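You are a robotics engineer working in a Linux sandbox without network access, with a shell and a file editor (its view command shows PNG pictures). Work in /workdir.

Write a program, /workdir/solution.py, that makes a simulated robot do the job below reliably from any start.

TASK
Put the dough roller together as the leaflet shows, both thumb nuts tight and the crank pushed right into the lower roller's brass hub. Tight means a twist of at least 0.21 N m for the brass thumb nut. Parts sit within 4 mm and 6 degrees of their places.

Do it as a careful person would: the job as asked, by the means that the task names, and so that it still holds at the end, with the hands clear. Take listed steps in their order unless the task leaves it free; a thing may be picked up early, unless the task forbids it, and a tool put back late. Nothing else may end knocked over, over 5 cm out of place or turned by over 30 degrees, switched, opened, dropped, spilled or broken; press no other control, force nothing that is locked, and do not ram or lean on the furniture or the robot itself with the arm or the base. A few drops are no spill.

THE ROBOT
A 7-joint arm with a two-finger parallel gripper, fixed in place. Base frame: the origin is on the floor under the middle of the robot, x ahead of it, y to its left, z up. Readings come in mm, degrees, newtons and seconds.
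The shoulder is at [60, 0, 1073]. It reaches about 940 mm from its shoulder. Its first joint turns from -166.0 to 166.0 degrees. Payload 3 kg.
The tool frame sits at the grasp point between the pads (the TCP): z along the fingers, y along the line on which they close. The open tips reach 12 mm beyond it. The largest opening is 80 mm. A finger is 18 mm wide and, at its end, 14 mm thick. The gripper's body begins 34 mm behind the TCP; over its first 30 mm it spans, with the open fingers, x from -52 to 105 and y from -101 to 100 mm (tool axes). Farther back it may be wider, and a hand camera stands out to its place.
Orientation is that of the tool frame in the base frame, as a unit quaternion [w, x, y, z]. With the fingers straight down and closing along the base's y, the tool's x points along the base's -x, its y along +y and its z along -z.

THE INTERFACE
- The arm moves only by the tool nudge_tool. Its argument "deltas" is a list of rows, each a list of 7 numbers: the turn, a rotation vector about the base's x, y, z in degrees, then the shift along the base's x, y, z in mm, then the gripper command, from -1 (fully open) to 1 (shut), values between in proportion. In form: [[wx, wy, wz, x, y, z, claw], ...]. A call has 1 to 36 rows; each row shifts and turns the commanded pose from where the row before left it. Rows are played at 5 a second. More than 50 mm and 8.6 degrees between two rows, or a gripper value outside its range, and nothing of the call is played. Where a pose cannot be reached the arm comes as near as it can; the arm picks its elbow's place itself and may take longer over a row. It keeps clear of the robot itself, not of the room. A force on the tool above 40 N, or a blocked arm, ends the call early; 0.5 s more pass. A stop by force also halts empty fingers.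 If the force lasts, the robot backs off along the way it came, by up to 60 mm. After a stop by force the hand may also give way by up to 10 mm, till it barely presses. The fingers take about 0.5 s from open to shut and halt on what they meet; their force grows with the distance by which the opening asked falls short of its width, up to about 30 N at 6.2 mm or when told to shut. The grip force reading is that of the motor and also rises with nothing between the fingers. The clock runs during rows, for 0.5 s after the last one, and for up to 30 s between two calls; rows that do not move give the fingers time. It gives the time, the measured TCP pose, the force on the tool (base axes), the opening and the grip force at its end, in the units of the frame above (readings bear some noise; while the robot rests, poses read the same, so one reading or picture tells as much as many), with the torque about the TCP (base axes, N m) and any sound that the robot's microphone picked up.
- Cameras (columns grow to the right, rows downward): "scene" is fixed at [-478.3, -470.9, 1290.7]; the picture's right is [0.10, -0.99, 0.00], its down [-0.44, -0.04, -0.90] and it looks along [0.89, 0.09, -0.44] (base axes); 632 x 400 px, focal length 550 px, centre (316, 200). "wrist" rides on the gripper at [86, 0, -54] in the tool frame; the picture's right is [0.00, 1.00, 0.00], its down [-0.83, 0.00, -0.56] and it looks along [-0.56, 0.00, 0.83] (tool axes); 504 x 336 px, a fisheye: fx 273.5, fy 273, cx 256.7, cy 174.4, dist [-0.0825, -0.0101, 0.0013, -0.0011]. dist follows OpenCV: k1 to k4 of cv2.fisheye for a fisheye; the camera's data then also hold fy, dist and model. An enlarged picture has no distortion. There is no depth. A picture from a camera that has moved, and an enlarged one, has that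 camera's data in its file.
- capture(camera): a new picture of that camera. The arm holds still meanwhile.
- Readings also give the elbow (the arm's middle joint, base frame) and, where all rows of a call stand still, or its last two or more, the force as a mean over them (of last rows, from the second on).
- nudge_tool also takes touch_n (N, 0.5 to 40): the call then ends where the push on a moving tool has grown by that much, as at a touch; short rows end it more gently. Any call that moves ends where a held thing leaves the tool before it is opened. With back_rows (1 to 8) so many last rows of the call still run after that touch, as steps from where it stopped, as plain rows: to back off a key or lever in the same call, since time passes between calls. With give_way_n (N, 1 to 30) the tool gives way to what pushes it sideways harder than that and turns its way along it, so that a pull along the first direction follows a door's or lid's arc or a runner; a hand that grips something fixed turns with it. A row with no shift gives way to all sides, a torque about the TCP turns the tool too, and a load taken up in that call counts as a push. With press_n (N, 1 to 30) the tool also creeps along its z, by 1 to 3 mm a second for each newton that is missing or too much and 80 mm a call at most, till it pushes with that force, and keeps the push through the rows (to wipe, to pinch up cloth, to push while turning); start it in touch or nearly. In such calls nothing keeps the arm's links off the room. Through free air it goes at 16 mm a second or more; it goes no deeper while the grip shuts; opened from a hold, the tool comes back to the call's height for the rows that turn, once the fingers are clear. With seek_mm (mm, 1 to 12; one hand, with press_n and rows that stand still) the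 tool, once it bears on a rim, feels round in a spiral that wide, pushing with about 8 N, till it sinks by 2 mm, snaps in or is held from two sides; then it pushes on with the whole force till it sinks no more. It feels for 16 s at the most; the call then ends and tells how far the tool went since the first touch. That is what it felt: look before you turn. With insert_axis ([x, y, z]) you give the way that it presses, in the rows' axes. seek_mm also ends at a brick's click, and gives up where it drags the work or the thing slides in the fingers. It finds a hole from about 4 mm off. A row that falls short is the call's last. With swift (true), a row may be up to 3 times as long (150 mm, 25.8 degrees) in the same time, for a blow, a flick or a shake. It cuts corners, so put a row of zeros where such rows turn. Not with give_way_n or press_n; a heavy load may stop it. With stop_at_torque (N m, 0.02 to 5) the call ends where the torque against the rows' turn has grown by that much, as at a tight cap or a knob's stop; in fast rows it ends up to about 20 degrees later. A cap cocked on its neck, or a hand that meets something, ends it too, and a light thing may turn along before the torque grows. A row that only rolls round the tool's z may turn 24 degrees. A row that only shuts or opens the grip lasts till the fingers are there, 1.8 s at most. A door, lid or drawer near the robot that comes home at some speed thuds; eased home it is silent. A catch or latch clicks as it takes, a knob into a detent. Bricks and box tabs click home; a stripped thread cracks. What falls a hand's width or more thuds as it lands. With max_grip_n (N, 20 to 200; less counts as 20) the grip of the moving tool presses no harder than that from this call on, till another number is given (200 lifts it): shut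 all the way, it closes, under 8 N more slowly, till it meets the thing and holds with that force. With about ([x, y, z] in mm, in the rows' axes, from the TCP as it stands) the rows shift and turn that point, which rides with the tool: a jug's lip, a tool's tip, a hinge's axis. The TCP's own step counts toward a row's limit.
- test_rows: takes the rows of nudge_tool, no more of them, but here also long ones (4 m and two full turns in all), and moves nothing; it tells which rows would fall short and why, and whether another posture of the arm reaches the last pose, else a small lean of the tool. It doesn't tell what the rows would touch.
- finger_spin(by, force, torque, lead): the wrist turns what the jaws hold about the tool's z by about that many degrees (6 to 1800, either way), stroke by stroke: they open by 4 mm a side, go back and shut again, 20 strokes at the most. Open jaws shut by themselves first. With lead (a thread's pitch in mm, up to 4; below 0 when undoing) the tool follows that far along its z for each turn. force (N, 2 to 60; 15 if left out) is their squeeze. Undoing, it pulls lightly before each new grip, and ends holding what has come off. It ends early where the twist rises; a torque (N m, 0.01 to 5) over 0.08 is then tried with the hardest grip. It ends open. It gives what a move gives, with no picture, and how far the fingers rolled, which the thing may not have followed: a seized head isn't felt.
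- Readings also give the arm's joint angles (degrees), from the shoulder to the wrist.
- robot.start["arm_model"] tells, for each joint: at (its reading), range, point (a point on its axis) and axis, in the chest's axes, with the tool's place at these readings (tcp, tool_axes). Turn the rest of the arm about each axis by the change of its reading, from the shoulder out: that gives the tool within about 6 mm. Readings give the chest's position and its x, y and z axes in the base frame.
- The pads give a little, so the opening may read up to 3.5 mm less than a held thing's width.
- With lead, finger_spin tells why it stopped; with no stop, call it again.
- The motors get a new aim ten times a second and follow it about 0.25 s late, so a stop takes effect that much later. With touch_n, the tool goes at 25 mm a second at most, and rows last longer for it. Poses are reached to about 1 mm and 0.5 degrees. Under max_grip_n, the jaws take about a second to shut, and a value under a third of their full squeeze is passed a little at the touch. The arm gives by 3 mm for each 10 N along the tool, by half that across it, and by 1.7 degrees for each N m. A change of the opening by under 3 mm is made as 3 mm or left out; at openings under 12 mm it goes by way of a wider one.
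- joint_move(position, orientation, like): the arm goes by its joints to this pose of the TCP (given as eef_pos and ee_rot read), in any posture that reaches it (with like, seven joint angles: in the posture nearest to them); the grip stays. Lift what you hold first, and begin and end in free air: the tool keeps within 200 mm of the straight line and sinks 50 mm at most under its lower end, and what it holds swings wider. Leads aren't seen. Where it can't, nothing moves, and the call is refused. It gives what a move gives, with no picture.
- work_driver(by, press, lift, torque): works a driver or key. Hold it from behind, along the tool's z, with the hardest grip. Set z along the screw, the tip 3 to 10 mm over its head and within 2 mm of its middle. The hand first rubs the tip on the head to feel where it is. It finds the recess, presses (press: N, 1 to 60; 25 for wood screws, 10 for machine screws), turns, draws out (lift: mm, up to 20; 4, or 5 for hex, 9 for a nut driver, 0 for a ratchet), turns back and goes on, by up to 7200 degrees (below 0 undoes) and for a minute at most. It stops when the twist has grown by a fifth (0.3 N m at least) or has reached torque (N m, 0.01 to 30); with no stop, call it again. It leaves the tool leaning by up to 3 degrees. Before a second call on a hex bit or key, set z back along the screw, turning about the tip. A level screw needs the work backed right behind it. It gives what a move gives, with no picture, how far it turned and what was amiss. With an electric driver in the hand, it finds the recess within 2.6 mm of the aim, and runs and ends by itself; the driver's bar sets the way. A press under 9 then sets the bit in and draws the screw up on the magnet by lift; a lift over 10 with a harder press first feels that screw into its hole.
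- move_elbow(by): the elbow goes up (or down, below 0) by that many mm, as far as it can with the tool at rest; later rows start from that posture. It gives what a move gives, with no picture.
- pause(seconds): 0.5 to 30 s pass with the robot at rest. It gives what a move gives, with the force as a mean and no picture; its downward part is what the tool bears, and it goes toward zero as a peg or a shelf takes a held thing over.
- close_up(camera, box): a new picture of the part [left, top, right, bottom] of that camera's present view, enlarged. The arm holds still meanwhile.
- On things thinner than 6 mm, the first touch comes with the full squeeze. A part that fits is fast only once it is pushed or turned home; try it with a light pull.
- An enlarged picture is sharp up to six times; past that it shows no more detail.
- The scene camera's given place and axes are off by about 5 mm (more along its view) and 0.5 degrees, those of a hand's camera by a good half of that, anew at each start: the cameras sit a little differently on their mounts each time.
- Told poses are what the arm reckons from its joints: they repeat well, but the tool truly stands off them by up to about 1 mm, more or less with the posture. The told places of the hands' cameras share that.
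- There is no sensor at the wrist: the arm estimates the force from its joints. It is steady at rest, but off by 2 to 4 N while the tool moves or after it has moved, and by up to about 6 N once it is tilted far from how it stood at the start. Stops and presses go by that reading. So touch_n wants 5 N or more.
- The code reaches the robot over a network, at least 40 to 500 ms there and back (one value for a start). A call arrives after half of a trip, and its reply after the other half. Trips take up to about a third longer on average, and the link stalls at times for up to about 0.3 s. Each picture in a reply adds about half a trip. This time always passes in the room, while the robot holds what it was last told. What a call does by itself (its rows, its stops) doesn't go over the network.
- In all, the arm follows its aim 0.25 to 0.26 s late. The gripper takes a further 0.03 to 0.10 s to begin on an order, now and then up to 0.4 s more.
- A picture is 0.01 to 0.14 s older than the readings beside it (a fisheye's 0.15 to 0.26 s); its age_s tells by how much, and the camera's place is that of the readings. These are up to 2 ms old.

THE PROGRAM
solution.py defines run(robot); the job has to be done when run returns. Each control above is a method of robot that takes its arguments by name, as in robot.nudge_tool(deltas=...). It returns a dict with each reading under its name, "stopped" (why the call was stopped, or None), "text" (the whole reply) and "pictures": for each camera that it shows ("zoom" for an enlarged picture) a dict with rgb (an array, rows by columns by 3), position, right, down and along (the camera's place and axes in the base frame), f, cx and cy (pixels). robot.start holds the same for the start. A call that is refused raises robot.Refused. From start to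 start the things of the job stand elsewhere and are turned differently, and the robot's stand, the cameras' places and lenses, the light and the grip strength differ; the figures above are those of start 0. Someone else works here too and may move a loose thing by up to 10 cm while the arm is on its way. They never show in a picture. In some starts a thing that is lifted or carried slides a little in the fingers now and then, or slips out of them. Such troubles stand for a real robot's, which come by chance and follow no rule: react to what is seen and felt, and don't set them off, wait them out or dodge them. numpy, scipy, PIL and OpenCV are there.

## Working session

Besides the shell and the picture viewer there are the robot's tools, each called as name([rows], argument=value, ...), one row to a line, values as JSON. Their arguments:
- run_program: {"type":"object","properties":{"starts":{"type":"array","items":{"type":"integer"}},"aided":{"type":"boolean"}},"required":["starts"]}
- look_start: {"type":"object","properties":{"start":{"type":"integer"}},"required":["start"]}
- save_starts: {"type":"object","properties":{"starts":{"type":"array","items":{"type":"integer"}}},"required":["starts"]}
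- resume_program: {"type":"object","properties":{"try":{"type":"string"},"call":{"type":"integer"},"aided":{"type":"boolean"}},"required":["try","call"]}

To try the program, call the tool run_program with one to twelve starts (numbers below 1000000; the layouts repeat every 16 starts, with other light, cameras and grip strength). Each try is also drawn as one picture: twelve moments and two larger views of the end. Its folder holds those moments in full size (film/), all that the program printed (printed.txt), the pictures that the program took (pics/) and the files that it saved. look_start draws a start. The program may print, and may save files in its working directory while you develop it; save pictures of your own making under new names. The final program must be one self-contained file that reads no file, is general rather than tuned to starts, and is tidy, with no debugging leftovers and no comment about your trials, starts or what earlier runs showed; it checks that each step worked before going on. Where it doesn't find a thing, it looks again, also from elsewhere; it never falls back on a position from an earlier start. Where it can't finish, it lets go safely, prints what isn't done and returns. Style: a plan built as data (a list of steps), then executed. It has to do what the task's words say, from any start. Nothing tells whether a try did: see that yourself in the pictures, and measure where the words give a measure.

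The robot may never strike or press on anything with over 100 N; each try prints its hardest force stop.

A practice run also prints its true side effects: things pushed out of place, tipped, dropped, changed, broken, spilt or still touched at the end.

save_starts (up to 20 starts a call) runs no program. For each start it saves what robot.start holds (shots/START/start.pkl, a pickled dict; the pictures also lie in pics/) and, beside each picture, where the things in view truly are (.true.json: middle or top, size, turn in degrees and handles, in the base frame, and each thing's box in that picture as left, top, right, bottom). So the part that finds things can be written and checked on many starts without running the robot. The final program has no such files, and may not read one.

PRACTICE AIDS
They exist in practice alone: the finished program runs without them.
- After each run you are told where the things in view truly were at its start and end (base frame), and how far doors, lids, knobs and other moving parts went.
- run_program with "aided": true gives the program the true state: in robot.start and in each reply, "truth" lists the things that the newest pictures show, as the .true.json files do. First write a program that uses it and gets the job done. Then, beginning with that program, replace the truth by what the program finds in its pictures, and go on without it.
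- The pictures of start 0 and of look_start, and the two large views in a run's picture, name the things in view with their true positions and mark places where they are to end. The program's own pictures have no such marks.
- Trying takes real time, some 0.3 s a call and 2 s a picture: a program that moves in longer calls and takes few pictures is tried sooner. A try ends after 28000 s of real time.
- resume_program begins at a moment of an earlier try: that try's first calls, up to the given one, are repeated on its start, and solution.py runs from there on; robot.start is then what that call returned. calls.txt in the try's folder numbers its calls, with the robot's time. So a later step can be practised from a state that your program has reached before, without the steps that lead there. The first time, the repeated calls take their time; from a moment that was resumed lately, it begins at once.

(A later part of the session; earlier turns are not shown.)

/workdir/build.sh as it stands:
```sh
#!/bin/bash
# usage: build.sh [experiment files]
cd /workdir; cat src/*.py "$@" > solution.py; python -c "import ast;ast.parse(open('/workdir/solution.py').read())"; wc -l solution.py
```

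```bash
cd /workdir && cat src/00_base.py src/10_shapes.py
```

```text
"""Puts the dough roller together in the leaflet's order.

Lengths are in mm, angles in degrees, forces in N. Poses are 4 x 4 matrices. Every part has an
edge model that is fitted to pictures of the wrist camera: on the table, in the hand and in its seat.
"""
from bisect import bisect_left
from contextlib import contextmanager, suppress
from dataclasses import dataclass, replace
from functools import cached_property, lru_cache
from itertools import chain, islice, product

import cv2
import numpy as np
from scipy.spatial import ConvexHull, KDTree
from scipy.spatial.transform import Rotation

# ---------------------------------------------------------------- poses

X, Y, Z = np.eye(3)


def shift(x=0.0, y=0.0, z=0.0):
    pose = np.eye(4)
    pose[:3, 3] = x, y, z
    return pose


def turn(vector):
    """The turn about a rotation vector in degrees."""
    pose = np.eye(4)
    pose[:3, :3] = cv2.Rodrigues(np.radians(np.asarray(vector, float)))[0]
    return pose


def nudged(six):
    return shift(*six[:3]) @ turn(six[3:])


def inverse(pose):
    return np.linalg.inv(pose)


def carry(pose, points):
    return np.asarray(points, float) @ pose[:3, :3].T + pose[:3, 3]


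def turn_vector(pose):
    return Rotation.from_matrix(pose[:3, :3]).as_rotvec(degrees=True)


def step_between(start, goal):
    """The turn about the base's axes and the shift that lead from one pose to another."""
    return turn_vector(goal @ inverse(start)), goal[:3, 3] - start[:3, 3]


def stepped(pose, angle, offset):
    moved = turn(angle) @ pose
    moved[:3, 3] = pose[:3, 3] + offset
    return moved


def apart(one, other):
    """How far two poses differ: (mm, degrees)."""
    angle, offset = step_between(one, other)
    return np.linalg.norm(offset), np.linalg.norm(angle)


def heading(vector):
    return np.degrees(np.arctan2(vector[1], vector[0]))


def wrapped(angle, middle=0.0, period=360.0):
    return (angle - middle + period / 2) % period - period / 2 + middle


def unit(vectors):
    return vectors / (np.linalg.norm(vectors, axis=-1, keepdims=True) + 1e-12)


def thinned(items, most):
    return items[np.linspace(0, len(items) - 1, min(len(items), most)).astype(int)]


def downward(yaw, pitch=0.0):
    """Fingers down; at yaw 0 the camera is on the -x side, and a pitch raises the camera."""
    return turn(yaw * Z) @ turn(180 * Y) @ turn(pitch * Y)


# ---------------------------------------------------------------- shapes


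def box(xs, ys, zs):
    return np.array([(x, y, z) for x in xs for y in ys for z in zs], float)


def ring(axis, middle, radius, height, sides=48):
    angles = np.arange(sides) * 2 * np.pi / sides
    flat = np.array(middle) + radius * np.c_[np.cos(angles), np.sin(angles)]
    return np.insert(flat, axis, height, axis=1)


def rod(axis, middle, radius, ends, sides=48):
    return np.vstack([ring(axis, middle, radius, end, sides) for end in ends])


def outline(half_x, half_y, radius, z):
    """A level rectangle with rounded corners."""
    angles = np.radians([90 * corner + part for corner in range(4) for part in np.linspace(0, 90, 5)])
    signs = np.repeat([(1, 1), (-1, 1), (-1, -1), (1, -1)], 5, axis=0)
    flat = signs * (half_x - radius, half_y - radius) + radius * np.c_[np.cos(angles), np.sin(angles)]
    return np.insert(flat, 2, z, axis=1)


def slab(half_x, half_y, radius, zs):
    return np.vstack([outline(half_x, half_y, radius, z) for z in zs])


FAR = 30.0                               # more room than this counts as free air


class Shape:
    """A union of convex solids, with points along the edges that a picture can show.

    loops are further edges, each as (corners, normal of the face that they lie in).
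    shows picks the points of the solids' edges that are clear enough to be used.
    """

    def __init__(self, solids, spacing=1.0, loops=(), shows=None):
        self.solids = solids
        self.corners = np.vstack(solids)
        hulls = [ConvexHull(solid) for solid in solids]
        planes = [np.unique(hull.equations.round(5), axis=0) for hull in hulls]
        self.normals, self.levels = np.vstack(planes)[:, :3].T, np.vstack(planes)[:, 3]
        self.firsts = np.cumsum([0] + [len(some) for some in planes[:-1]])   # where each solid's planes begin
        self.faces = np.vstack([hull.points[hull.simplices] for hull in hulls])
        edges = []
        for hull in hulls:
            normals = hull.equations[:, :3]
            for face, (corners, neighbours) in enumerate(zip(hull.simplices, hull.neighbors)):
                for k, other in enumerate(neighbours):
                    if other > face and normals[face] @ normals[other] < 0.9999:
                        edges.append((*hull.points[np.delete(corners, k)], normals[face], normals[other]))
        rows = self._along(edges, spacing)
        points, first, second = rows[:, 0], rows[:, 2], rows[:, 3]
        self.wire = points[np.unique((points / 3).round(), axis=0, return_index=True)[1]]
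        self.middle = (self.corners.min(0) + self.corners.max(0)) / 2
        self.radius = np.linalg.norm(self.corners - self.middle, axis=1).max()
        free = (self.distance(points + 0.3 * first - 0.05 * second) > 0.01) \
            & (self.distance(points + 0.3 * second - 0.05 * first) > 0.01)
        rows = rows[free & shows(points)] if shows else rows[free]
        sharp = (rows[:, 2] * rows[:, 3]).sum(1) < 0.75
        for corners, normal in loops:
            more = self._along([(a, b, normal, normal) for a, b in zip(corners, np.roll(corners, 1, 0))], spacing)
            rows, sharp = np.concatenate([rows, more]), np.r_[sharp, np.ones(len(more), bool)]
        self.points, self.tangents, self.first, self.second = rows.transpose(1, 0, 2)
        self.sharp = sharp

    @staticmethod
    def _along(edges, spacing):
        rows = []
        for a, b, first, second in edges:
            count = max(1, round(np.linalg.norm(b - a) / spacing))
            rows += [(a + (b - a) * (k + 0.5) / count, unit(b - a), first, second) for k in range(count)]
        return np.array(rows)

    def distance(self, points):
        """A lower bound of the points' distance from the shape; below zero inside it."""
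        return np.maximum.reduceat(points @ self.normals + self.levels, self.firsts, axis=1).min(1)

    def gap_to(self, other, pose):
        """The room between this shape and another, which stands at the pose in this one's axes."""
        room = FAR
        for one, points in ((self, carry(pose, other.wire)), (other, carry(inverse(pose), self.wire))):
            near = ((points > one.corners.min(0) - FAR) & (points < one.corners.max(0) + FAR)).all(1)
            if near.any():
                room = min(room, one.distance(points[near]).min())
        return room

    def hides(self, points, eye, margin=-0.05):
        """Which points the shape, grown by the margin, hides from the eye."""
        height = points @ self.normals + self.levels - margin
        slope = eye @ self.normals + self.levels - margin - height + 1e-9
        crossing = -height / slope
        enter = np.maximum.reduceat(np.where(slope < 0, crossing, 0.0), self.firsts, axis=1)
        leave = np.minimum.reduceat(np.where(slope > 0, crossing, 1.0), self.firsts, axis=1)
        return (np.maximum(enter, 0.0) < np.minimum(leave, 1.0)).any(1)

    def facing(self, eye):
        """The indices of the edge points that face the eye, given in the shape's own axes."""
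        rays = eye - self.points
        one, other = (np.einsum("ij,ij->i", rays, normals) > 0 for normals in (self.first, self.second))
        return np.flatnonzero((one != other) | (one & other & self.sharp))


BOTH = (1, -1)
SLOT_X = 85.0                            # the uprights' middles, from the frame's middle
STUDS = ((85.0, 26.0), (-85.0, -26.0))
POST_TOP, STUD_TOP = 156.5, 182.0


def frame_shape():
    solids = [slab(112, 75, 10, (0, 22))]
    for s, stud in zip(BOTH, STUDS):
        xs = (77.15 * s, 92.85 * s)
        solids += [box(xs, (-35.8, 35.8), (22, 50)), box(xs, (-55.6, 55.6), (22, 27)),
                   box((-59.7, 59.7), (56.6 * s, 64.4 * s), (22, 27.8)),
                   rod(2, stud, 4, (POST_TOP, STUD_TOP - 0.6), 16)]
        for t in BOTH:
            solids.append(np.vstack([box(xs, (12.55 * t, 35.8 * t), (50, POST_TOP - 2.7)),
                                     box(xs, (14.4 * t, 35.8 * t), (POST_TOP - 0.1,))]))
    return Shape(solids, 2.0, shows=lambda p: (abs(p[:, 1]) > 56) | (abs(p[:, 0]) > 95) | (p[:, 2] > 32))


def guide(height):
    """The H section that blocks and pads share."""
    return [box((8.6 * s, 12.5 * s), (-15.9, 15.9), (0, height)) for s in BOTH] \
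        + [box((-8.6, 8.6), (-11.8, 11.8), (0, height))]


def block_shape():
    ears = [np.vstack([box((-12.5, 12.5), (6.45 * s, 11.95 * s), (32, 45)),
                       box((-12.5, 12.5), (7.9 * s, 11.95 * s), (46.4,))]) for s in BOTH]
    return Shape(guide(32.1) + ears, 0.7)


def roller_shape(hub, shows=None):
    barrel = np.vstack([rod(0, (0, 0), BARREL, (-69.5, 69.5)), rod(0, (0, 0), BARREL - 1, (-70.5, 70.5))])
    solids = [barrel, rod(0, (0, 0), 6, (-100, 100), 24)] + [rod(0, (0, 0), 11.5, (99.5, HUB_END))] * hub
    return Shape(solids, 1.5, shows=shows)


def socket_shape():
    """The hub alone, with the origin in the mouth of its square socket."""
    mouth = np.array([(0.05, 5.1 * a, 5.1 * b) for a, b in ((1, 1), (-1, 1), (-1, -1), (1, -1))])
    return Shape([rod(0, (0, 0), 11.5, (99.5 - HUB_END, 0))], 0.5, [(mouth, X)])


def pan_shape():
    """Only its rim is looked for: the rounded foot mirrors the table."""
    walls = [box((72.8 * s, 74 * s), (-50, 50), (0, 19.6)) for s in BOTH] \
        + [box((-69, 69), (53.8 * s, 55 * s), (0, 19.6)) for s in BOTH]
    return Shape([slab(74, 55, 6, (0, 1))] + walls, 2.0, [(outline(73.4, 54.4, 5.4, 19.7), Z)],
                 shows=lambda p: np.zeros(len(p), bool))


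def plate_shape():
    return Shape([slab(97.7, 35.9, 8, (0, 5.9)), box((-38.5, 38.5), (-6.95, 6.95), (5.9, 23.4))], 1.5,
                 [(ring(2, stud, 4.6, 6.0, 24), Z) for stud in STUDS])


def nut_shape(shows):
    return Shape([rod(2, (0, 0), 14.3, (4, 16.8)), rod(2, (0, 0), 9, (0, 4))], 1.0,
                 [(ring(2, (0, 0), 4.3, 16.9, 32), Z), (ring(2, (0, 0), 4.3, -0.1, 32), -Z)], shows)


def crank_shape():
    """The origin is the shank's tip, x runs along the shank and y towards the handle."""
    solids = [box((0, 30), (-4.7, 4.7), (-4.7, 4.7)), box((30, 34.2), (-7.4, 61.4), (-6.8, 6.8)),
              rod(0, (CRANK_THROW, 0), 8, (34.2, 82.5), 32)]
    return Shape(solids, 0.8)


def cradle_shape():
    solids = [box((-77, 77), (55 * s, 63 * s), (0, 12)) for s in BOTH]
    for s in BOTH:
        xs = (77 * s, 92.5 * s)
        solids.append(box(xs, (-63.5, 63.5), (0, 21.5)))
        solids += [box(xs, (y - 4, y + 4), (21.5, 31)) for y in (-48, -26, 26, 48)]
    return Shape(solids, 3.0)


def leaflet_shape():
    """The origin is the middle of the board's foot; it leans back towards +y."""
    return Shape([np.vstack([box((-210, 210), (0, 193), (0,)), box((-210, 210), (140, 146), (265,))])], 4.0,
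                 shows=lambda p: (p[:, 1] < p[:, 2] + 1) & (p[:, 2] < 200))


@lru_cache(maxsize=None)
def fingers_shape(gap):
    solids = []
    for s in BOTH:
        inner = gap / 2
        solids += [box((-9.5, 9.5), (inner * s, (inner + 15) * s), (-10, TIP)),
                   np.vstack([box((-10, 10), ((inner + 7) * s, (inner + 16) * s), (-8,)),
                              box((-11, 11), ((inner + 11) * s, (inner + 27) * s), (-22, -36))])]
    return Shape(solids, 3.0)


def hand_shape():
    body = np.vstack([box((-20, 20), (-102, 102), (-34, -105)), rod(2, (0, 0), 32, (-90, -107), 12)])
    stalk = np.vstack([box((30,), (-6, 6), (-89, -101)), box((88,), (-6, 6), (-66, -78))])
    return Shape([body, stalk, carry(MOUNT, box((-13, 13), (-13, 13), (-26, 0))),
                  box((-53, -30), (-15, 15), (-44, -85)), box((-25, 25), (-102, 102), (-105, -148)),
                  rod(2, (0, 0), 47, (-105, -290), 12)], 3.0)


MOUNT = np.array([[0, -0.8257, -0.5641, 86], [1, 0, 0, 0], [0, -0.5641, 0.8257, -54], [0, 0, 0, 1]])
TIP = 12.0                               # how far the finger tips reach beyond the TCP
BARREL, HUB_END, CRANK_THROW = 22.5, 125.2, 54.0
FRAME, BLOCK, PAD = frame_shape(), block_shape(), Shape(guide(15.7), 0.7)
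DRIVE, PLAIN, CRADLE = roller_shape(True), roller_shape(False), cradle_shape()
DRIVE_ENDS, PLAIN_ENDS = (roller_shape(hub, lambda p: abs(p[:, 0]) > 66) for hub in (True, False))
NUT, NUT_SIDE, NUT_UNDER = (nut_shape(shows) for shows in (lambda p: p[:, 2] > 16, None, lambda p: p[:, 2] < 4.1))
PAN, PLATE = pan_shape(), plate_shape()
CRANK, SOCKET, LEAFLET, HAND = crank_shape(), socket_shape(), leaflet_shape(), hand_shape()
```

```bash
cd /workdir && cat src/20_vision.py src/30_arm.py src/35_survey.py
```

```text
# ---------------------------------------------------------------- pictures and model fitting


class View:
    """A picture with its camera. mend is the correction of the camera's told place."""

    def __init__(self, picture, mend):
        self.rgb = np.asarray(picture["rgb"])
        self.size = np.array(self.rgb.shape[1::-1])
        self.told = shift(*picture["position"])
        left, _, right = np.linalg.svd(np.array([picture[axis] for axis in ("right", "down", "along")]).T)
        self.told[:3, :3] = left @ right
        self.mend = mend
        self.focal = np.array([picture["f"], picture.get("fy") or picture["f"]])
        self.middle = np.array([picture["cx"], picture["cy"]])
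        self.dist = picture.get("dist")
        self.image = cv2.GaussianBlur(np.sqrt(self.rgb.astype(np.float32) / 255), (0, 0), 1.0)
        self.covers = []                 # (shape, pose) of the hand and what else rides with the camera
        self.tool = self.told @ inverse(MOUNT)
        self.edge_maps = {}

    @property
    def camera(self):
        return self.told @ self.mend

    @property
    def eye(self):
        return self.camera[:3, 3]

    def project(self, points, camera=None):
        local = carry(inverse(self.camera if camera is None else camera), points)
        if self.dist is None:
            return self.middle + self.focal * local[..., :2] / np.maximum(local[..., 2:], 1.0)
        reach = np.linalg.norm(local[..., :2], axis=-1, keepdims=True) + 1e-9
        angle = np.minimum(np.arctan2(reach, local[..., 2:]), 1.4)
        bent = angle * np.polyval([*self.dist[::-1], 1], angle ** 2)
        return self.middle + self.focal * bent * local[..., :2] / reach

    def inside(self, pixels, border=6):
        return ((pixels > border) & (pixels < self.size - border)).all(-1)

    def scale(self, points):
        """Pixels per mm at these points."""
        return self.focal[0] / np.linalg.norm(points - self.eye, axis=-1)

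    def shades(self, points):
        """The brightness at these points."""
        pixels = self.project(points)[None].astype(np.float32)
        return cv2.remap(self.image, pixels, None, cv2.INTER_LINEAR)[0].mean(1)

    def silhouette(self, shape, pose, border):
        """The pixels that a shape covers, with a border of that many round it."""
        mask, share = np.zeros(self.size[::-1], np.uint8), np.arange(6)[:, None] / 6
        rims = shape.faces[:, :, None] * (1 - share) + np.roll(shape.faces, -1, 1)[:, :, None] * share
        for rim in self.project(carry(pose, rims.reshape(-1, 18, 3))).round().astype(np.int32):
            cv2.fillPoly(mask, [rim], 1)
        return cv2.dilate(mask, cv2.getStructuringElement(cv2.MORPH_ELLIPSE, (2 * border + 1,) * 2)) > 0

    def changes(self, earlier, marks):
        """The pixels that differ from an earlier picture from the same place; marks are points that both show."""
        warp = cv2.findHomography(earlier.project(marks), self.project(marks))[0]
        before = cv2.warpPerspective(earlier.image, warp, self.size.tolist(), borderValue=(np.nan,) * 3)
        patch = np.ones((5, 5))
        excess = np.maximum(self.image - cv2.dilate(before, patch), cv2.erode(before, patch) - self.image)
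        changed = (excess.max(2) > 0.035) & np.isfinite(before[..., 0])
        return cv2.morphologyEx(changed.astype(np.uint8), cv2.MORPH_OPEN, patch) > 0

    def edges(self, shape, pose, others=(), most=500):
        """The shape's edge points that this picture shows, and the edges' directions, in its own axes."""
        chosen = shape.facing(carry(inverse(pose), self.eye))
        chosen = thinned(chosen[self.inside(self.project(carry(pose, shape.points[chosen])))], 2 * most)
        for margin, group in ((-0.05, [(shape, pose)]), (1.0, self.covers), (-0.3, others)):
            for other, place in group:
                back = inverse(place)
                points = carry(back @ pose, shape.points[chosen])
                chosen = chosen[~other.hides(points, carry(back, self.eye), margin)]
        chosen = thinned(chosen, most)
        return shape.points[chosen], shape.tangents[chosen]

    def across(self, points, tangents):
        """Where edge points lie in the picture, and the unit vectors across the edges there."""
        pixels = self.project(points)
        along = unit(self.project(points + 0.05 * tangents) - pixels)
        return pixels, along[..., ::-1] * (-1, 1)

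    def nearest_edges(self, pixels, normals, reach):
        """How far along each normal the likeliest edge lies, in pixels, and how clear it is (0 to 1)."""
        offsets = np.arange(-np.ceil(reach) - 1, np.ceil(reach) + 1.1, 0.5)
        profile = 0.0
        for side in (-2, 0, 2):
            at = (pixels + side * normals[:, ::-1] * (1, -1))[:, None] + offsets[:, None] * normals[:, None]
            profile = profile + cv2.remap(self.image, at.astype(np.float32), None, cv2.INTER_LINEAR,
                                          borderMode=cv2.BORDER_REPLICATE) / 3
        change = np.linalg.norm(profile[:, 2:] - profile[:, :-2], axis=2)
        before, at, after, offsets = change[:, :-2], change[:, 1:-1], change[:, 2:], offsets[2:-2]
        merit = np.where((at > before) & (at >= after), np.sqrt(at) * np.exp(-(offsets / reach) ** 2), 0)
        best = np.arange(len(pixels)), merit.argmax(1)
        bend = np.minimum(before[best] - 2 * at[best] + after[best], -1e-9)
        found = offsets[best[1]] + np.clip(0.25 * (before[best] - after[best]) / bend, -0.5, 0.5)
        return found, np.where(merit[best] > 0, np.clip((at[best] - 0.004) / 0.015, 0, 1), 0)

    def edginess(self, pixels, normals, reach):
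        """How clear an edge with each normal lies within reach of each pixel (0 to 255), for many sets of pixels."""
        if reach not in self.edge_maps:
            right, down = (cv2.Sobel(self.image, -1, dx, 1 - dx, scale=1 / 8) for dx in (1, 0))
            change = [np.linalg.norm(right * np.cos(a) + down * np.sin(a), axis=2) for a in np.arange(8) * np.pi / 8]
            disc = cv2.getStructuringElement(cv2.MORPH_ELLIPSE, (2 * reach - 1,) * 2)
            clear = [np.tanh(np.maximum(change[k] - 1.5 * change[k - 4] - 0.002, 0) / 0.015) for k in range(8)]
            self.edge_maps[reach] = np.array([cv2.GaussianBlur(cv2.dilate((255 * one).astype(np.uint8), disc), (0, 0),
                                                               0.5 * reach) for one in clear])
        way = np.rint(np.arctan2(normals[:, 1], normals[:, 0]) * 8 / np.pi).astype(int) % 8
        columns, rows = (np.clip(pixels[:, k] + 0.5, 0, self.size[k] - 1).astype(np.int32) for k in (0, 1))
        return self.edge_maps[reach].take((way * self.size[1] + rows) * self.size[0] + columns)


@dataclass
class Fit:
    pose: np.ndarray
    support: float                       # the share of the model's edge points that lie on an edge of the picture
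    count: int                           # how many edge points were in view


def fit(shape, pose, views, slack, reaches=(3, 2, 1.2, 0.7, 0.5), others=(), pivot=None, mend_slack=None):
    """Moves the pose till the shape's edges lie on those of the pictures.

    slack is the expected error of the pose along and about the pivot's axes (by default its own).
    With mend_slack the cameras' common correction is fitted too.
    """
    pivot = pose if pivot is None else pivot
    slack = np.r_[slack, np.zeros(6) if mend_slack is None else mend_slack]
    free = np.flatnonzero(slack)
    state, rest, mend = np.zeros(12), inverse(pivot) @ pose, views[0].mend.copy()

    def placed(values):
        return pivot @ nudged(values[:6]) @ rest

    def misses(values):
        here, mended = placed(values), mend @ nudged(values[6:])
        return np.concatenate([((view.project(carry(here, points), view.told @ mended) - seen) * normals).sum(1)
                               for view, points, seen, normals in matches])

    support, count = 0.0, 0
    for reach in reaches:
        matches, weights, grains = [], [], []
        here = placed(state)
        for view in views:
            points, tangents = view.edges(shape, here, others)
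            if len(points) > 5:
                pixels, normals = view.across(carry(here, points), tangents @ here[:3, :3].T)
                scale = view.scale(carry(here, points))
                found, clear = view.nearest_edges(pixels, normals, max(2.0, reach * np.median(scale)))
                matches.append((view, points, pixels + found[:, None] * normals, normals / scale[:, None]))
                weights.append(clear)
                grains.append(1 / scale)
        if not matches:
            return Fit(pose, 0.0, 0)
        weights, grains, miss = np.concatenate(weights), np.concatenate(grains), misses(state)
        slopes = np.array([(misses(state + 0.01 * np.eye(12)[k]) - miss) / 0.01 for k in free]).T
        change, left = np.zeros(len(free)), miss
        width = np.maximum(0.35 * reach, 0.6 * grains)
        for _ in range(8):
            pull = weights / (1 + (left / width) ** 2) / width ** 2 / 12
            change = -np.linalg.solve(slopes.T @ (slopes * pull[:, None]) + np.diag(slack[free] ** -2.0),
                                      slopes.T @ (pull * miss) + state[free] / slack[free] ** 2)
            left = miss + slopes @ change
        state[free] += change
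        if mend_slack is not None:
            views[0].mend[:] = mend @ nudged(state[6:])
        support, count = np.mean(weights * (abs(left) < np.maximum(0.4, grains))), len(left)
    return Fit(placed(state), support, count)


def lattice(spans, step):
    """All points of a grid round zero that reaches as far as the spans."""
    axes = [step * np.arange(-(span // step), span // step + 1) for span in spans]
    return np.array(np.meshgrid(*axes)).reshape(len(axes), -1).T


def locate(shape, pose, views, spans, others=(), pivot=None, step=1.0, tries=3):
    """Finds a shape that may be off its pose by the spans, along and about the pivot's axes.

    The default pivot is the shape's middle with the base's axes. The likeliest poses of a grid are fitted.
    """
    pivot = shift(*carry(pose, shape.middle)) if pivot is None else pivot
    spans, rest = np.array(spans, float), inverse(pivot) @ pose
    offsets = lattice(spans[:3], step) @ pivot[:3, :3].T
    guesses = []
    for angles in lattice(spans[3:], np.degrees(2 * step / shape.radius)):
        turned = pivot @ turn(angles * Z) @ turn(angles * (X + Y)) @ rest
        scores = []
        for view in views:
            points, tangents = view.edges(shape, turned, others, most=150)
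            if len(points) > 5:
                points = carry(turned, points)
                pixels, normals = view.across(points, tangents @ turned[:3, :3].T)
                slopes = (view.project(points + np.eye(3)[:, None]) - pixels).transpose(0, 2, 1).reshape(3, -1)
                shifted = (offsets @ slopes).reshape(len(offsets), 2, -1) + pixels.T
                reach = max(1, round(0.6 * step * view.scale(pivot[:3, 3])))
                scores.append(view.edginess(shifted, normals, reach))
        if scores:
            scores = np.hstack(scores).mean(1)
            guesses += [(scores[k], shift(*offsets[k]) @ turned) for k in np.argsort(-scores)[:12]]
    starts = []
    for _, guess in sorted(guesses, key=lambda one: -one[0]):
        corners = carry(guess, shape.corners)
        if len(starts) < tries and all(abs(corners - carry(one, shape.corners)).max() > 2.5 * step for one in starts):
            starts.append(guess)
    reaches = [reach for reach in (6, 4, 2.5, 1.6, 1.0, 0.7, 0.5, 0.5) if reach < 2 * step]
    fits = [fit(shape, start, views, np.minimum(spans / 2, 5), reaches, others, pivot) for start in starts]
    return max(fits, key=lambda one: one.support, default=Fit(pose, 0.0, 0))

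# ---------------------------------------------------------------- the arm and its camera

OPEN = 80.0
ARM_RADIUS, REACH = 52.0, 980.0


def lean(tool):
    """The angle between the fingers and straight down."""
    return np.degrees(np.arctan2(np.hypot(*tool[:2, 2]), -tool[2, 2]))


def attitude(tool):
    """Splits a tool's orientation into its yaw and its tilt (a level rotation vector)."""
    tilt = lean(tool) * unit(np.cross(-Z, tool[:3, 2]))
    return heading(-(turn(-tilt) @ tool)[:3, 0]), tilt


class Arm:
    def __init__(self, robot):
        self.robot = robot
        self.claw = -1.0
        self.mend = np.eye(4)
        self.lens = View(robot.start["pictures"]["wrist"], self.mend)
        self.note(robot.start)
        model = robot.start["arm_model"]
        self.home, self.home_pose, self.limits = np.array(model["at"]), self.pose, np.array(model["range"])
        self.pivots = np.array(model["point"]) + robot.start["chest position"]
        self.axes = unit(np.array(model["axis"]))
        self.shoulder = self.pivots[0]

    def note(self, reply, meant=None):
        """Takes in a reply. aim follows the commanded pose, drawn a little towards the measured one."""
        self.reply = reply
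        w, x, y, z = reply["ee_rot"]
        self.pose = shift(*reply["eef_pos"])
        self.pose[:3, :3] = Rotation.from_quat([x, y, z, w]).as_matrix()
        self.gap = reply["finger_gap"]
        self.swivel = abs(reply["joint angles"][2])      # how far the elbow has drifted aside
        self.aim = self.pose
        if meant is not None and not reply["stopped"]:
            angle, offset = step_between(meant, self.pose)
            if np.linalg.norm(offset) < 1.5 and np.linalg.norm(angle) < 0.7:
                self.aim = stepped(meant, 0.25 * angle, 0.25 * offset)
        return reply

    def rows(self, start, goals, mm=45.0, degrees=8.0):
        rows = []
        for goal in goals:
            angle, offset = step_between(start, goal)
            count = int(max(1, np.ceil(np.linalg.norm(offset) / mm), np.ceil(np.linalg.norm(angle) / degrees)))
            rows += [[*map(float, np.r_[angle, offset] / count), self.claw]] * count
            start = goal
        return rows

    def play(self, rows, **options):
        """Plays rows in as many calls as it takes; tells why they were stopped, if they were."""
        for first in range(0, len(rows), 36):
            part, meant = rows[first:first + 36], self.aim
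            for row in part:
                meant = stepped(meant, row[:3], row[3:6])
            if stopped := self.note(self.robot.nudge_tool(deltas=part, **options), meant)["stopped"]:
                return stopped
        return None

    def still(self, count=1):
        return [[0.0] * 6 + [self.claw]] * count

    def go(self, *goals, mm=45.0, degrees=8.0, **options):
        return self.play(self.rows(self.aim, goals, mm, degrees), **options)

    def settle(self, goal, mm=0.3, axes=(X, Y), tries=4):
        """In free air: goes to the goal, then shifts on till the measured place is right along these axes."""
        self.go(goal)
        if apart(self.pose, goal)[1] > 0.6:
            self.go(goal)
        for _ in range(tries):
            miss = np.array(axes) @ (goal[:3, 3] - self.pose[:3, 3])
            if not mm < np.linalg.norm(miss) < 3:
                break
            self.go(shift(*(0.8 * miss @ np.array(axes))) @ self.aim)

    def open_to(self, width):
        self.claw = float(np.clip(1 - 2 * width / OPEN, -1, 1))
        self.play(self.still(2))

    def polar(self, pose):
        """Radius, bearing and height of the TCP, the yaw that the wrist can take there, and the tilt."""
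        offset = pose[:3, 3] - self.shoulder
        bearing = heading(offset)
        yaw, tilt = attitude(pose)
        return np.array([np.hypot(*offset[:2]), bearing, pose[2, 3], wrapped(yaw - bearing, 45), *tilt[:2]])

    def arc(self, start, goal):
        """Poses that lead round the shoulder from start to goal, turning the wrist the way that it can."""
        a, b = self.polar(start), self.polar(goal)
        length = np.linalg.norm((b - a)[:3] * (1, np.radians(max(a[0], b[0])), 1))
        angle = abs(b[1] + b[3] - a[1] - a[3]) + np.linalg.norm(b[4:] - a[4:])
        poses = []
        for radius, bearing, z, yaw, *tilt in np.linspace(a, b, int(max(length / 44, angle / 7.9)) + 2)[1:]:
            x, y, _ = self.shoulder + carry(turn(bearing * Z), radius * X)
            poses.append(shift(x, y, z) @ turn([*tilt, 0]) @ downward(bearing + yaw))
        return poses

    def links(self, angles):
        """The joints' points and axes, and the tool's pose, at these joint angles."""
        moved, pivots, axes = np.eye(4), [], []
        for pivot, axis, change in zip(self.pivots, self.axes, angles - self.home):
            pivots.append(carry(moved, pivot))
            axes.append(moved[:3, :3] @ axis)
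            joint = turn(change * axis)
            joint[:3, 3] = pivot - joint[:3, :3] @ pivot
            moved = moved @ joint
        return np.array(pivots), np.array(axes), moved @ self.home_pose

    def solve(self, goal):
        """The joint angles, with the elbow up, that come nearest to a pose."""
        _, bearing, _, yaw, _, _ = self.polar(goal)
        angles, ease = np.array([bearing, 20, 0, 125, 0, 40, -yaw]), np.array([1, 1, 0.3, 1, 0.6, 1, 1])
        for _ in range(12):
            pivots, axes, pose = self.links(angles)
            angle, offset = step_between(pose, goal)
            miss = np.r_[offset / 8, angle]
            if np.linalg.norm(miss) < 0.1:
                break
            slopes = np.hstack([np.radians(np.cross(axes, pose[:3, 3] - pivots)) / 8, axes]).T * ease
            change = ease * (slopes.T @ np.linalg.solve(slopes @ slopes.T + 1e-3 * np.eye(6), miss))
            angles = angles + change * min(1, 25 / abs(change).max())
        return angles

    def posture(self, goal):
        """The degrees that the joints have to spare at a pose (below zero if it is out of reach),
        and the middles of balls that hold the wrist and the forearm."""
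        angles = self.solve(goal)
        pivots, axes, pose = self.links(angles)
        spare = min((angles - self.limits[:, 0]).min(), (self.limits[:, 1] - angles).min(), angles[3] - 40,
                    100 - abs(angles[4]), max(angles[5], 8))
        middles = [pivots[5] + along * (pivots[3] - pivots[5]) + aside * axes[5]
                   for along in (0, 0.15, 0.3, 0.5) for aside in (-80, -40, 0, 40, 80)]
        return spare if np.less(apart(pose, goal), (2.4, 0.3)).all() else -1.0, np.array(middles)

    def centre_elbow(self):
        """In free air: takes up the posture with the elbow up at the present pose."""
        self.note(self.robot.joint_move(position=self.reply["eef_pos"], orientation=self.reply["ee_rot"],
                                        like=self.solve(self.pose).tolist()))

    def look(self, points=None, border=5.0):
        """A wrist picture: the whole view, or an enlarged one that holds these points and a border round them."""
        if points is None:
            picture = self.robot.capture(camera="wrist")["pictures"]["wrist"]
        else:
            points = np.vstack([points + border * way for way in (X, -X, Y, -Y, Z, -Z)])
            pixels = self.lens.project(points, self.pose @ MOUNT @ self.mend)
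            low = np.clip(pixels.min(0) - 4, 0, self.lens.size - 24)
            high = np.clip(pixels.max(0) + 4, low + 24, self.lens.size)
            reply = self.robot.close_up(camera="wrist", box=[int(v) for v in (*low, *high)])
            picture = reply["pictures"]["zoom"]
        view = View(picture, self.mend)
        view.covers = [(fingers_shape(round(self.gap)), view.tool)]
        return view


def aimed(target, yaw, pitch, distance):
    """The tool pose whose camera looks straight at the target from that far."""
    camera = downward(yaw, pitch) @ MOUNT
    camera[:3, 3] = target - distance * camera[:3, 2]
    return camera @ inverse(MOUNT)



# ---------------------------------------------------------------- finding things by their colours

TABLE, WOOD, GREEN, PALE, BRASS, BLACK, RED, TAKEN = range(8)
# log(red / green), log(green / blue) and log(brightness) as against the table's, then their spreads
TINTS = np.array([(0, 0, 0, 0.07, 0.05, 0.4), (-0.19, 0.28, 0.15, 0.08, 0.09, 0.4), (-0.82, 0.04, -0.2, 0.16, 0.1, 0.4),
                  (-0.37, -0.04, 0.35, 0.08, 0.06, 0.28), (-0.12, 0.85, -0.1, 0.15, 0.22, 0.5),
                  (-0.38, -0.11, -0.48, 0.09, 0.05, 0.22), (0.42, 0, 0, 0.12, 0.07, 0.4)], np.float32)
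TABLE_TINT = (0.45, 0.15)
SMALL = 35.0                             # the colours of a thing with a smaller radius don't tell how it is turned


def colours_of(rgb):
    """For each pixel, how likely each of the colours is."""
    red, green, blue = np.log(cv2.GaussianBlur(rgb.astype(np.float32), (0, 0), 0.8) + 6).transpose(2, 0, 1)
    tints = np.dstack([red - green, green - blue, (red + green + blue) / 3])
    table = np.array([*TABLE_TINT, 4.6])
    for window in (0.14, 0.1, 0.07, 0.05):
        chosen = tints[(abs(tints[..., :2] - table[:2]) < window).all(2)]
        table = np.median(chosen, axis=0) if len(chosen) > 1500 else table
    misfit = ((((tints - table)[:, :, None] - TINTS[:, :3]) / TINTS[:, 3:]) ** 2).sum(3)
    odds = (1 + misfit / 6) ** -5
    odds = np.dstack([odds, np.full(red.shape, 1e-3)])
    return (odds / odds.sum(2, keepdims=True)).astype(np.float32)


def carved(cells, views, masks, others):
    """The cells that lie on the masks of all views that show them. Where a mask is not a number, it tells nothing."""
    shown = np.full((len(views), len(cells)), np.nan)
    for row, view, mask in zip(shown, views, masks):
        pixels = view.project(cells)
        columns, rows = pixels[view.inside(pixels)].round().astype(int).T
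        row[view.inside(pixels)] = cv2.GaussianBlur(mask, (0, 0), 2)[rows, columns]
    likely = np.nansum(shown, 0) > 1.2
    cells, shown = cells[likely], shown[:, likely]
    for (row, view), (shape, pose) in product(zip(shown, views), others):
        row[shape.hides(carry(inverse(pose), cells), carry(inverse(pose), view.eye))] = np.nan
    return cells[np.nansum(shown, 0) > 0.5 * np.isfinite(shown).sum(0) + 0.35]


def lumps(points, radius):
    """The middles of the two largest heaps of points."""
    middles = []
    while len(points) > 5 and len(middles) < 2:
        middles.append(points[max(KDTree(points).query_ball_point(thinned(points, 200), radius), key=len)].mean(0))
        points = points[np.linalg.norm(points - middles[-1], axis=1) > 1.5 * radius]
    return middles


def places_within(corners, step, margin=0.0):
    """The points of a level grid that lie inside a convex outline."""
    places = lattice(np.ptp(corners, axis=0) / 2, step) + (corners.min(0) + corners.max(0)) / 2
    sides = ConvexHull(corners).equations
    return places[(places @ sides[:, :2].T + sides[:, 2]).max(1) < -margin]


class Survey:
    """Pictures of the table, in which one thing after another is found and then blanked out."""

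    def __init__(self, views, table, shoulder):
        self.views, self.table = views, table
        self.colours = [colours_of(view.rgb) for view in views]
        for view, colours in zip(views, self.colours):
            rows, columns = np.indices(colours.shape[:2])
            if view.dist is not None:
                rim = np.hypot(columns - view.middle[0], rows - view.middle[1]) > 0.93 * view.focal[0]
                colours[rim | (rows > 0.88 * len(rows))] = 0
            colours[view.silhouette(*view.covers[0], 8)] = 0
            colours[[0, -1]] = colours[:, [0, -1]] = 0
        cells = lattice((1000, 1000), 10) + shoulder[:2]
        mask = self.share(self.at_height(cells)[:, None], [TABLE]).reshape(201, 201) > 0.6
        _, labels, sizes, _ = cv2.connectedComponentsWithStats(cv2.erode(mask.astype(np.uint8), None))
        top = cells[labels.ravel() == 1 + sizes[1:, -1].argmax()] if mask.sum() > 400 else cells
        self.ground, self.shoulder = top[ConvexHull(top).vertices], shoulder

    def at_height(self, places):
        return np.insert(places, 2, self.table, axis=-1)

    def share(self, points, colours):
        """For each set of points, the share that the pictures show in one of these colours. Near views count more."""
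        found, seen = 0.0, 0.0
        for view, shown in zip(self.views, self.colours):
            columns, rows = np.moveaxis(np.clip(view.project(points) + 0.5, 0, view.size - 1).astype(int), -1, 0)
            mean = shown[rows, columns].mean(1) * view.scale(points.mean(1))[:, None] ** 3
            found, seen = found + mean[:, colours].sum(1), seen + mean.sum(1)
        return found / (seen + 0.03)

    def blank(self, thing):
        """Takes a found thing out of the pictures."""
        others = ~np.isin(range(8), thing.kind.colours) & (TABLE not in thing.kind.colours)
        for view, shown in zip(self.views, self.colours):
            covered = view.silhouette(thing.shape, thing.pose, 2)
            kept = shown * others
            # Another colour only counts as something else in front of the thing where it fills a patch.
            patch = cv2.morphologyEx(kept.sum(2), cv2.MORPH_OPEN, np.ones((7, 7))) > 0.6
            shown[covered & ~patch] = 0.3 * shown[covered & ~patch].sum(1, keepdims=True) * np.eye(8)[TAKEN]

    def guesses(self, kind, rest):
        """Up to three poses, in this rest, at which a kind's colours match, as (score, pose), the best first."""
        colours, shape = kind.colours, kind.shape
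        middle = carry(rest, kind.looks[0][1]).mean(0)
        rest, step = shift(*(-middle * (1, 1, 0))) @ rest, np.clip(shape.radius / 12, 4, 10)
        main = carry(rest, kind.looks[0][1])
        footprint, ways = carry(rest, shape.corners), ring(2, (0, 0), 1, 0, 8)
        footprint[:, 2] = footprint[:, 2].min()
        rim = footprint[(footprint @ ways.T).argmax(0)] + 8 * ways
        rim = np.vstack([rim, (rim + np.roll(rim, 1, 0)) / 2])
        places = self.at_height(places_within(self.ground, step, -20 if kind.grasps else shape.radius / 3 - 10))
        places = places[np.linalg.norm(places - self.shoulder, axis=1) < REACH + shape.radius]
        showing = places[self.share(places[:, None] + middle[2] * Z, colours[:1]) > 0.25]
        hollow = np.linalg.norm(main[:, :2], axis=1).min()
        places = places[KDTree(showing).query(places, distance_upper_bound=hollow + 1)[0] < np.inf]
        yaws = np.arange(0, 360, np.degrees(2 * step / shape.radius)) if shape.radius > SMALL else (0, 45)
        rows = [np.zeros((0, 5))]
        for yaw in yaws if len(places) else ():
            turned = turn(yaw * Z)
            rough = self.share(places[:, None] + carry(turned, thinned(main, 6)), colours[:1])
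            chosen = places[np.argsort(-rough)[:400]]
            if TABLE in colours:
                rough *= self.share(places[:, None] + carry(turned @ rest, kind.looks[-1][1][::3]), [TABLE])
                chosen = places[np.argsort(-rough)[:100]]
            inside = [self.share(chosen[:, None] + carry(turned @ rest, points), [colour])
                      for colour, points in kind.looks]
            outside = self.share(chosen[:, None] + carry(turned, rim), colours[:1]) * (TABLE not in colours)
            scores = np.prod(inside, axis=0) ** (1 / len(inside)) * (1 - 0.8 * outside)
            rows.append(np.c_[scores, np.full(len(chosen), yaw), chosen][scores > 0.35])
        rows, found = np.vstack(rows), []
        while len(rows) and len(found) < 3:
            score, yaw, *place = rows[rows[:, 0].argmax()]
            found.append((score, shift(*place) @ turn(yaw * Z) @ rest))
            rows = rows[np.linalg.norm(rows[:, 2:] - place, axis=1) > 15 + shape.radius / 4]
        return found
```

```bash
cd /workdir && ./build.sh && awk 'length>120{print FILENAME": "FNR}' solution.py; python -m pyflakes solution.py 2>&1 | head; python - <<'E'
import ast,re,collections
s=open('/workdir/solution.py').read(); t=ast.parse(s)
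names=set()
for n in ast.walk(t):
    if isinstance(n,(ast.FunctionDef,ast.ClassDef)): names.add(n.name)
    elif isinstance(n,ast.Name) and isinstance(n.ctx,ast.Store): names.add(n.id)
    elif isinstance(n,ast.Attribute) and isinstance(n.ctx,ast.Store): names.add(n.attr)
    elif isinstance(n,ast.alias): names.add(n.asname or n.name)
    elif isinstance(n,ast.arg): names.add(n.arg)
for k in sorted(names):
    if len(re.findall(r'\b%s\b'%re.escape(k),s))<2: print('unused',k)
E
grep -n "truth\|open(\|pickle\|imwrite\|print(" solution.py; cp solution.py solution_clean_050.py
```

```text
2042 solution.py
python3.13: No module named pyflakes
1918:            print("There is no room for the crank on the side that the leaflet shows; it goes to the other one.")
2017:                print(f"{step.text}: {trouble}")
2027:            print(trouble)
2039:            print("Not done:", "; ".join(later.text for later in PLAN[number:]))
2042:    print("The dough roller is put together.")
```

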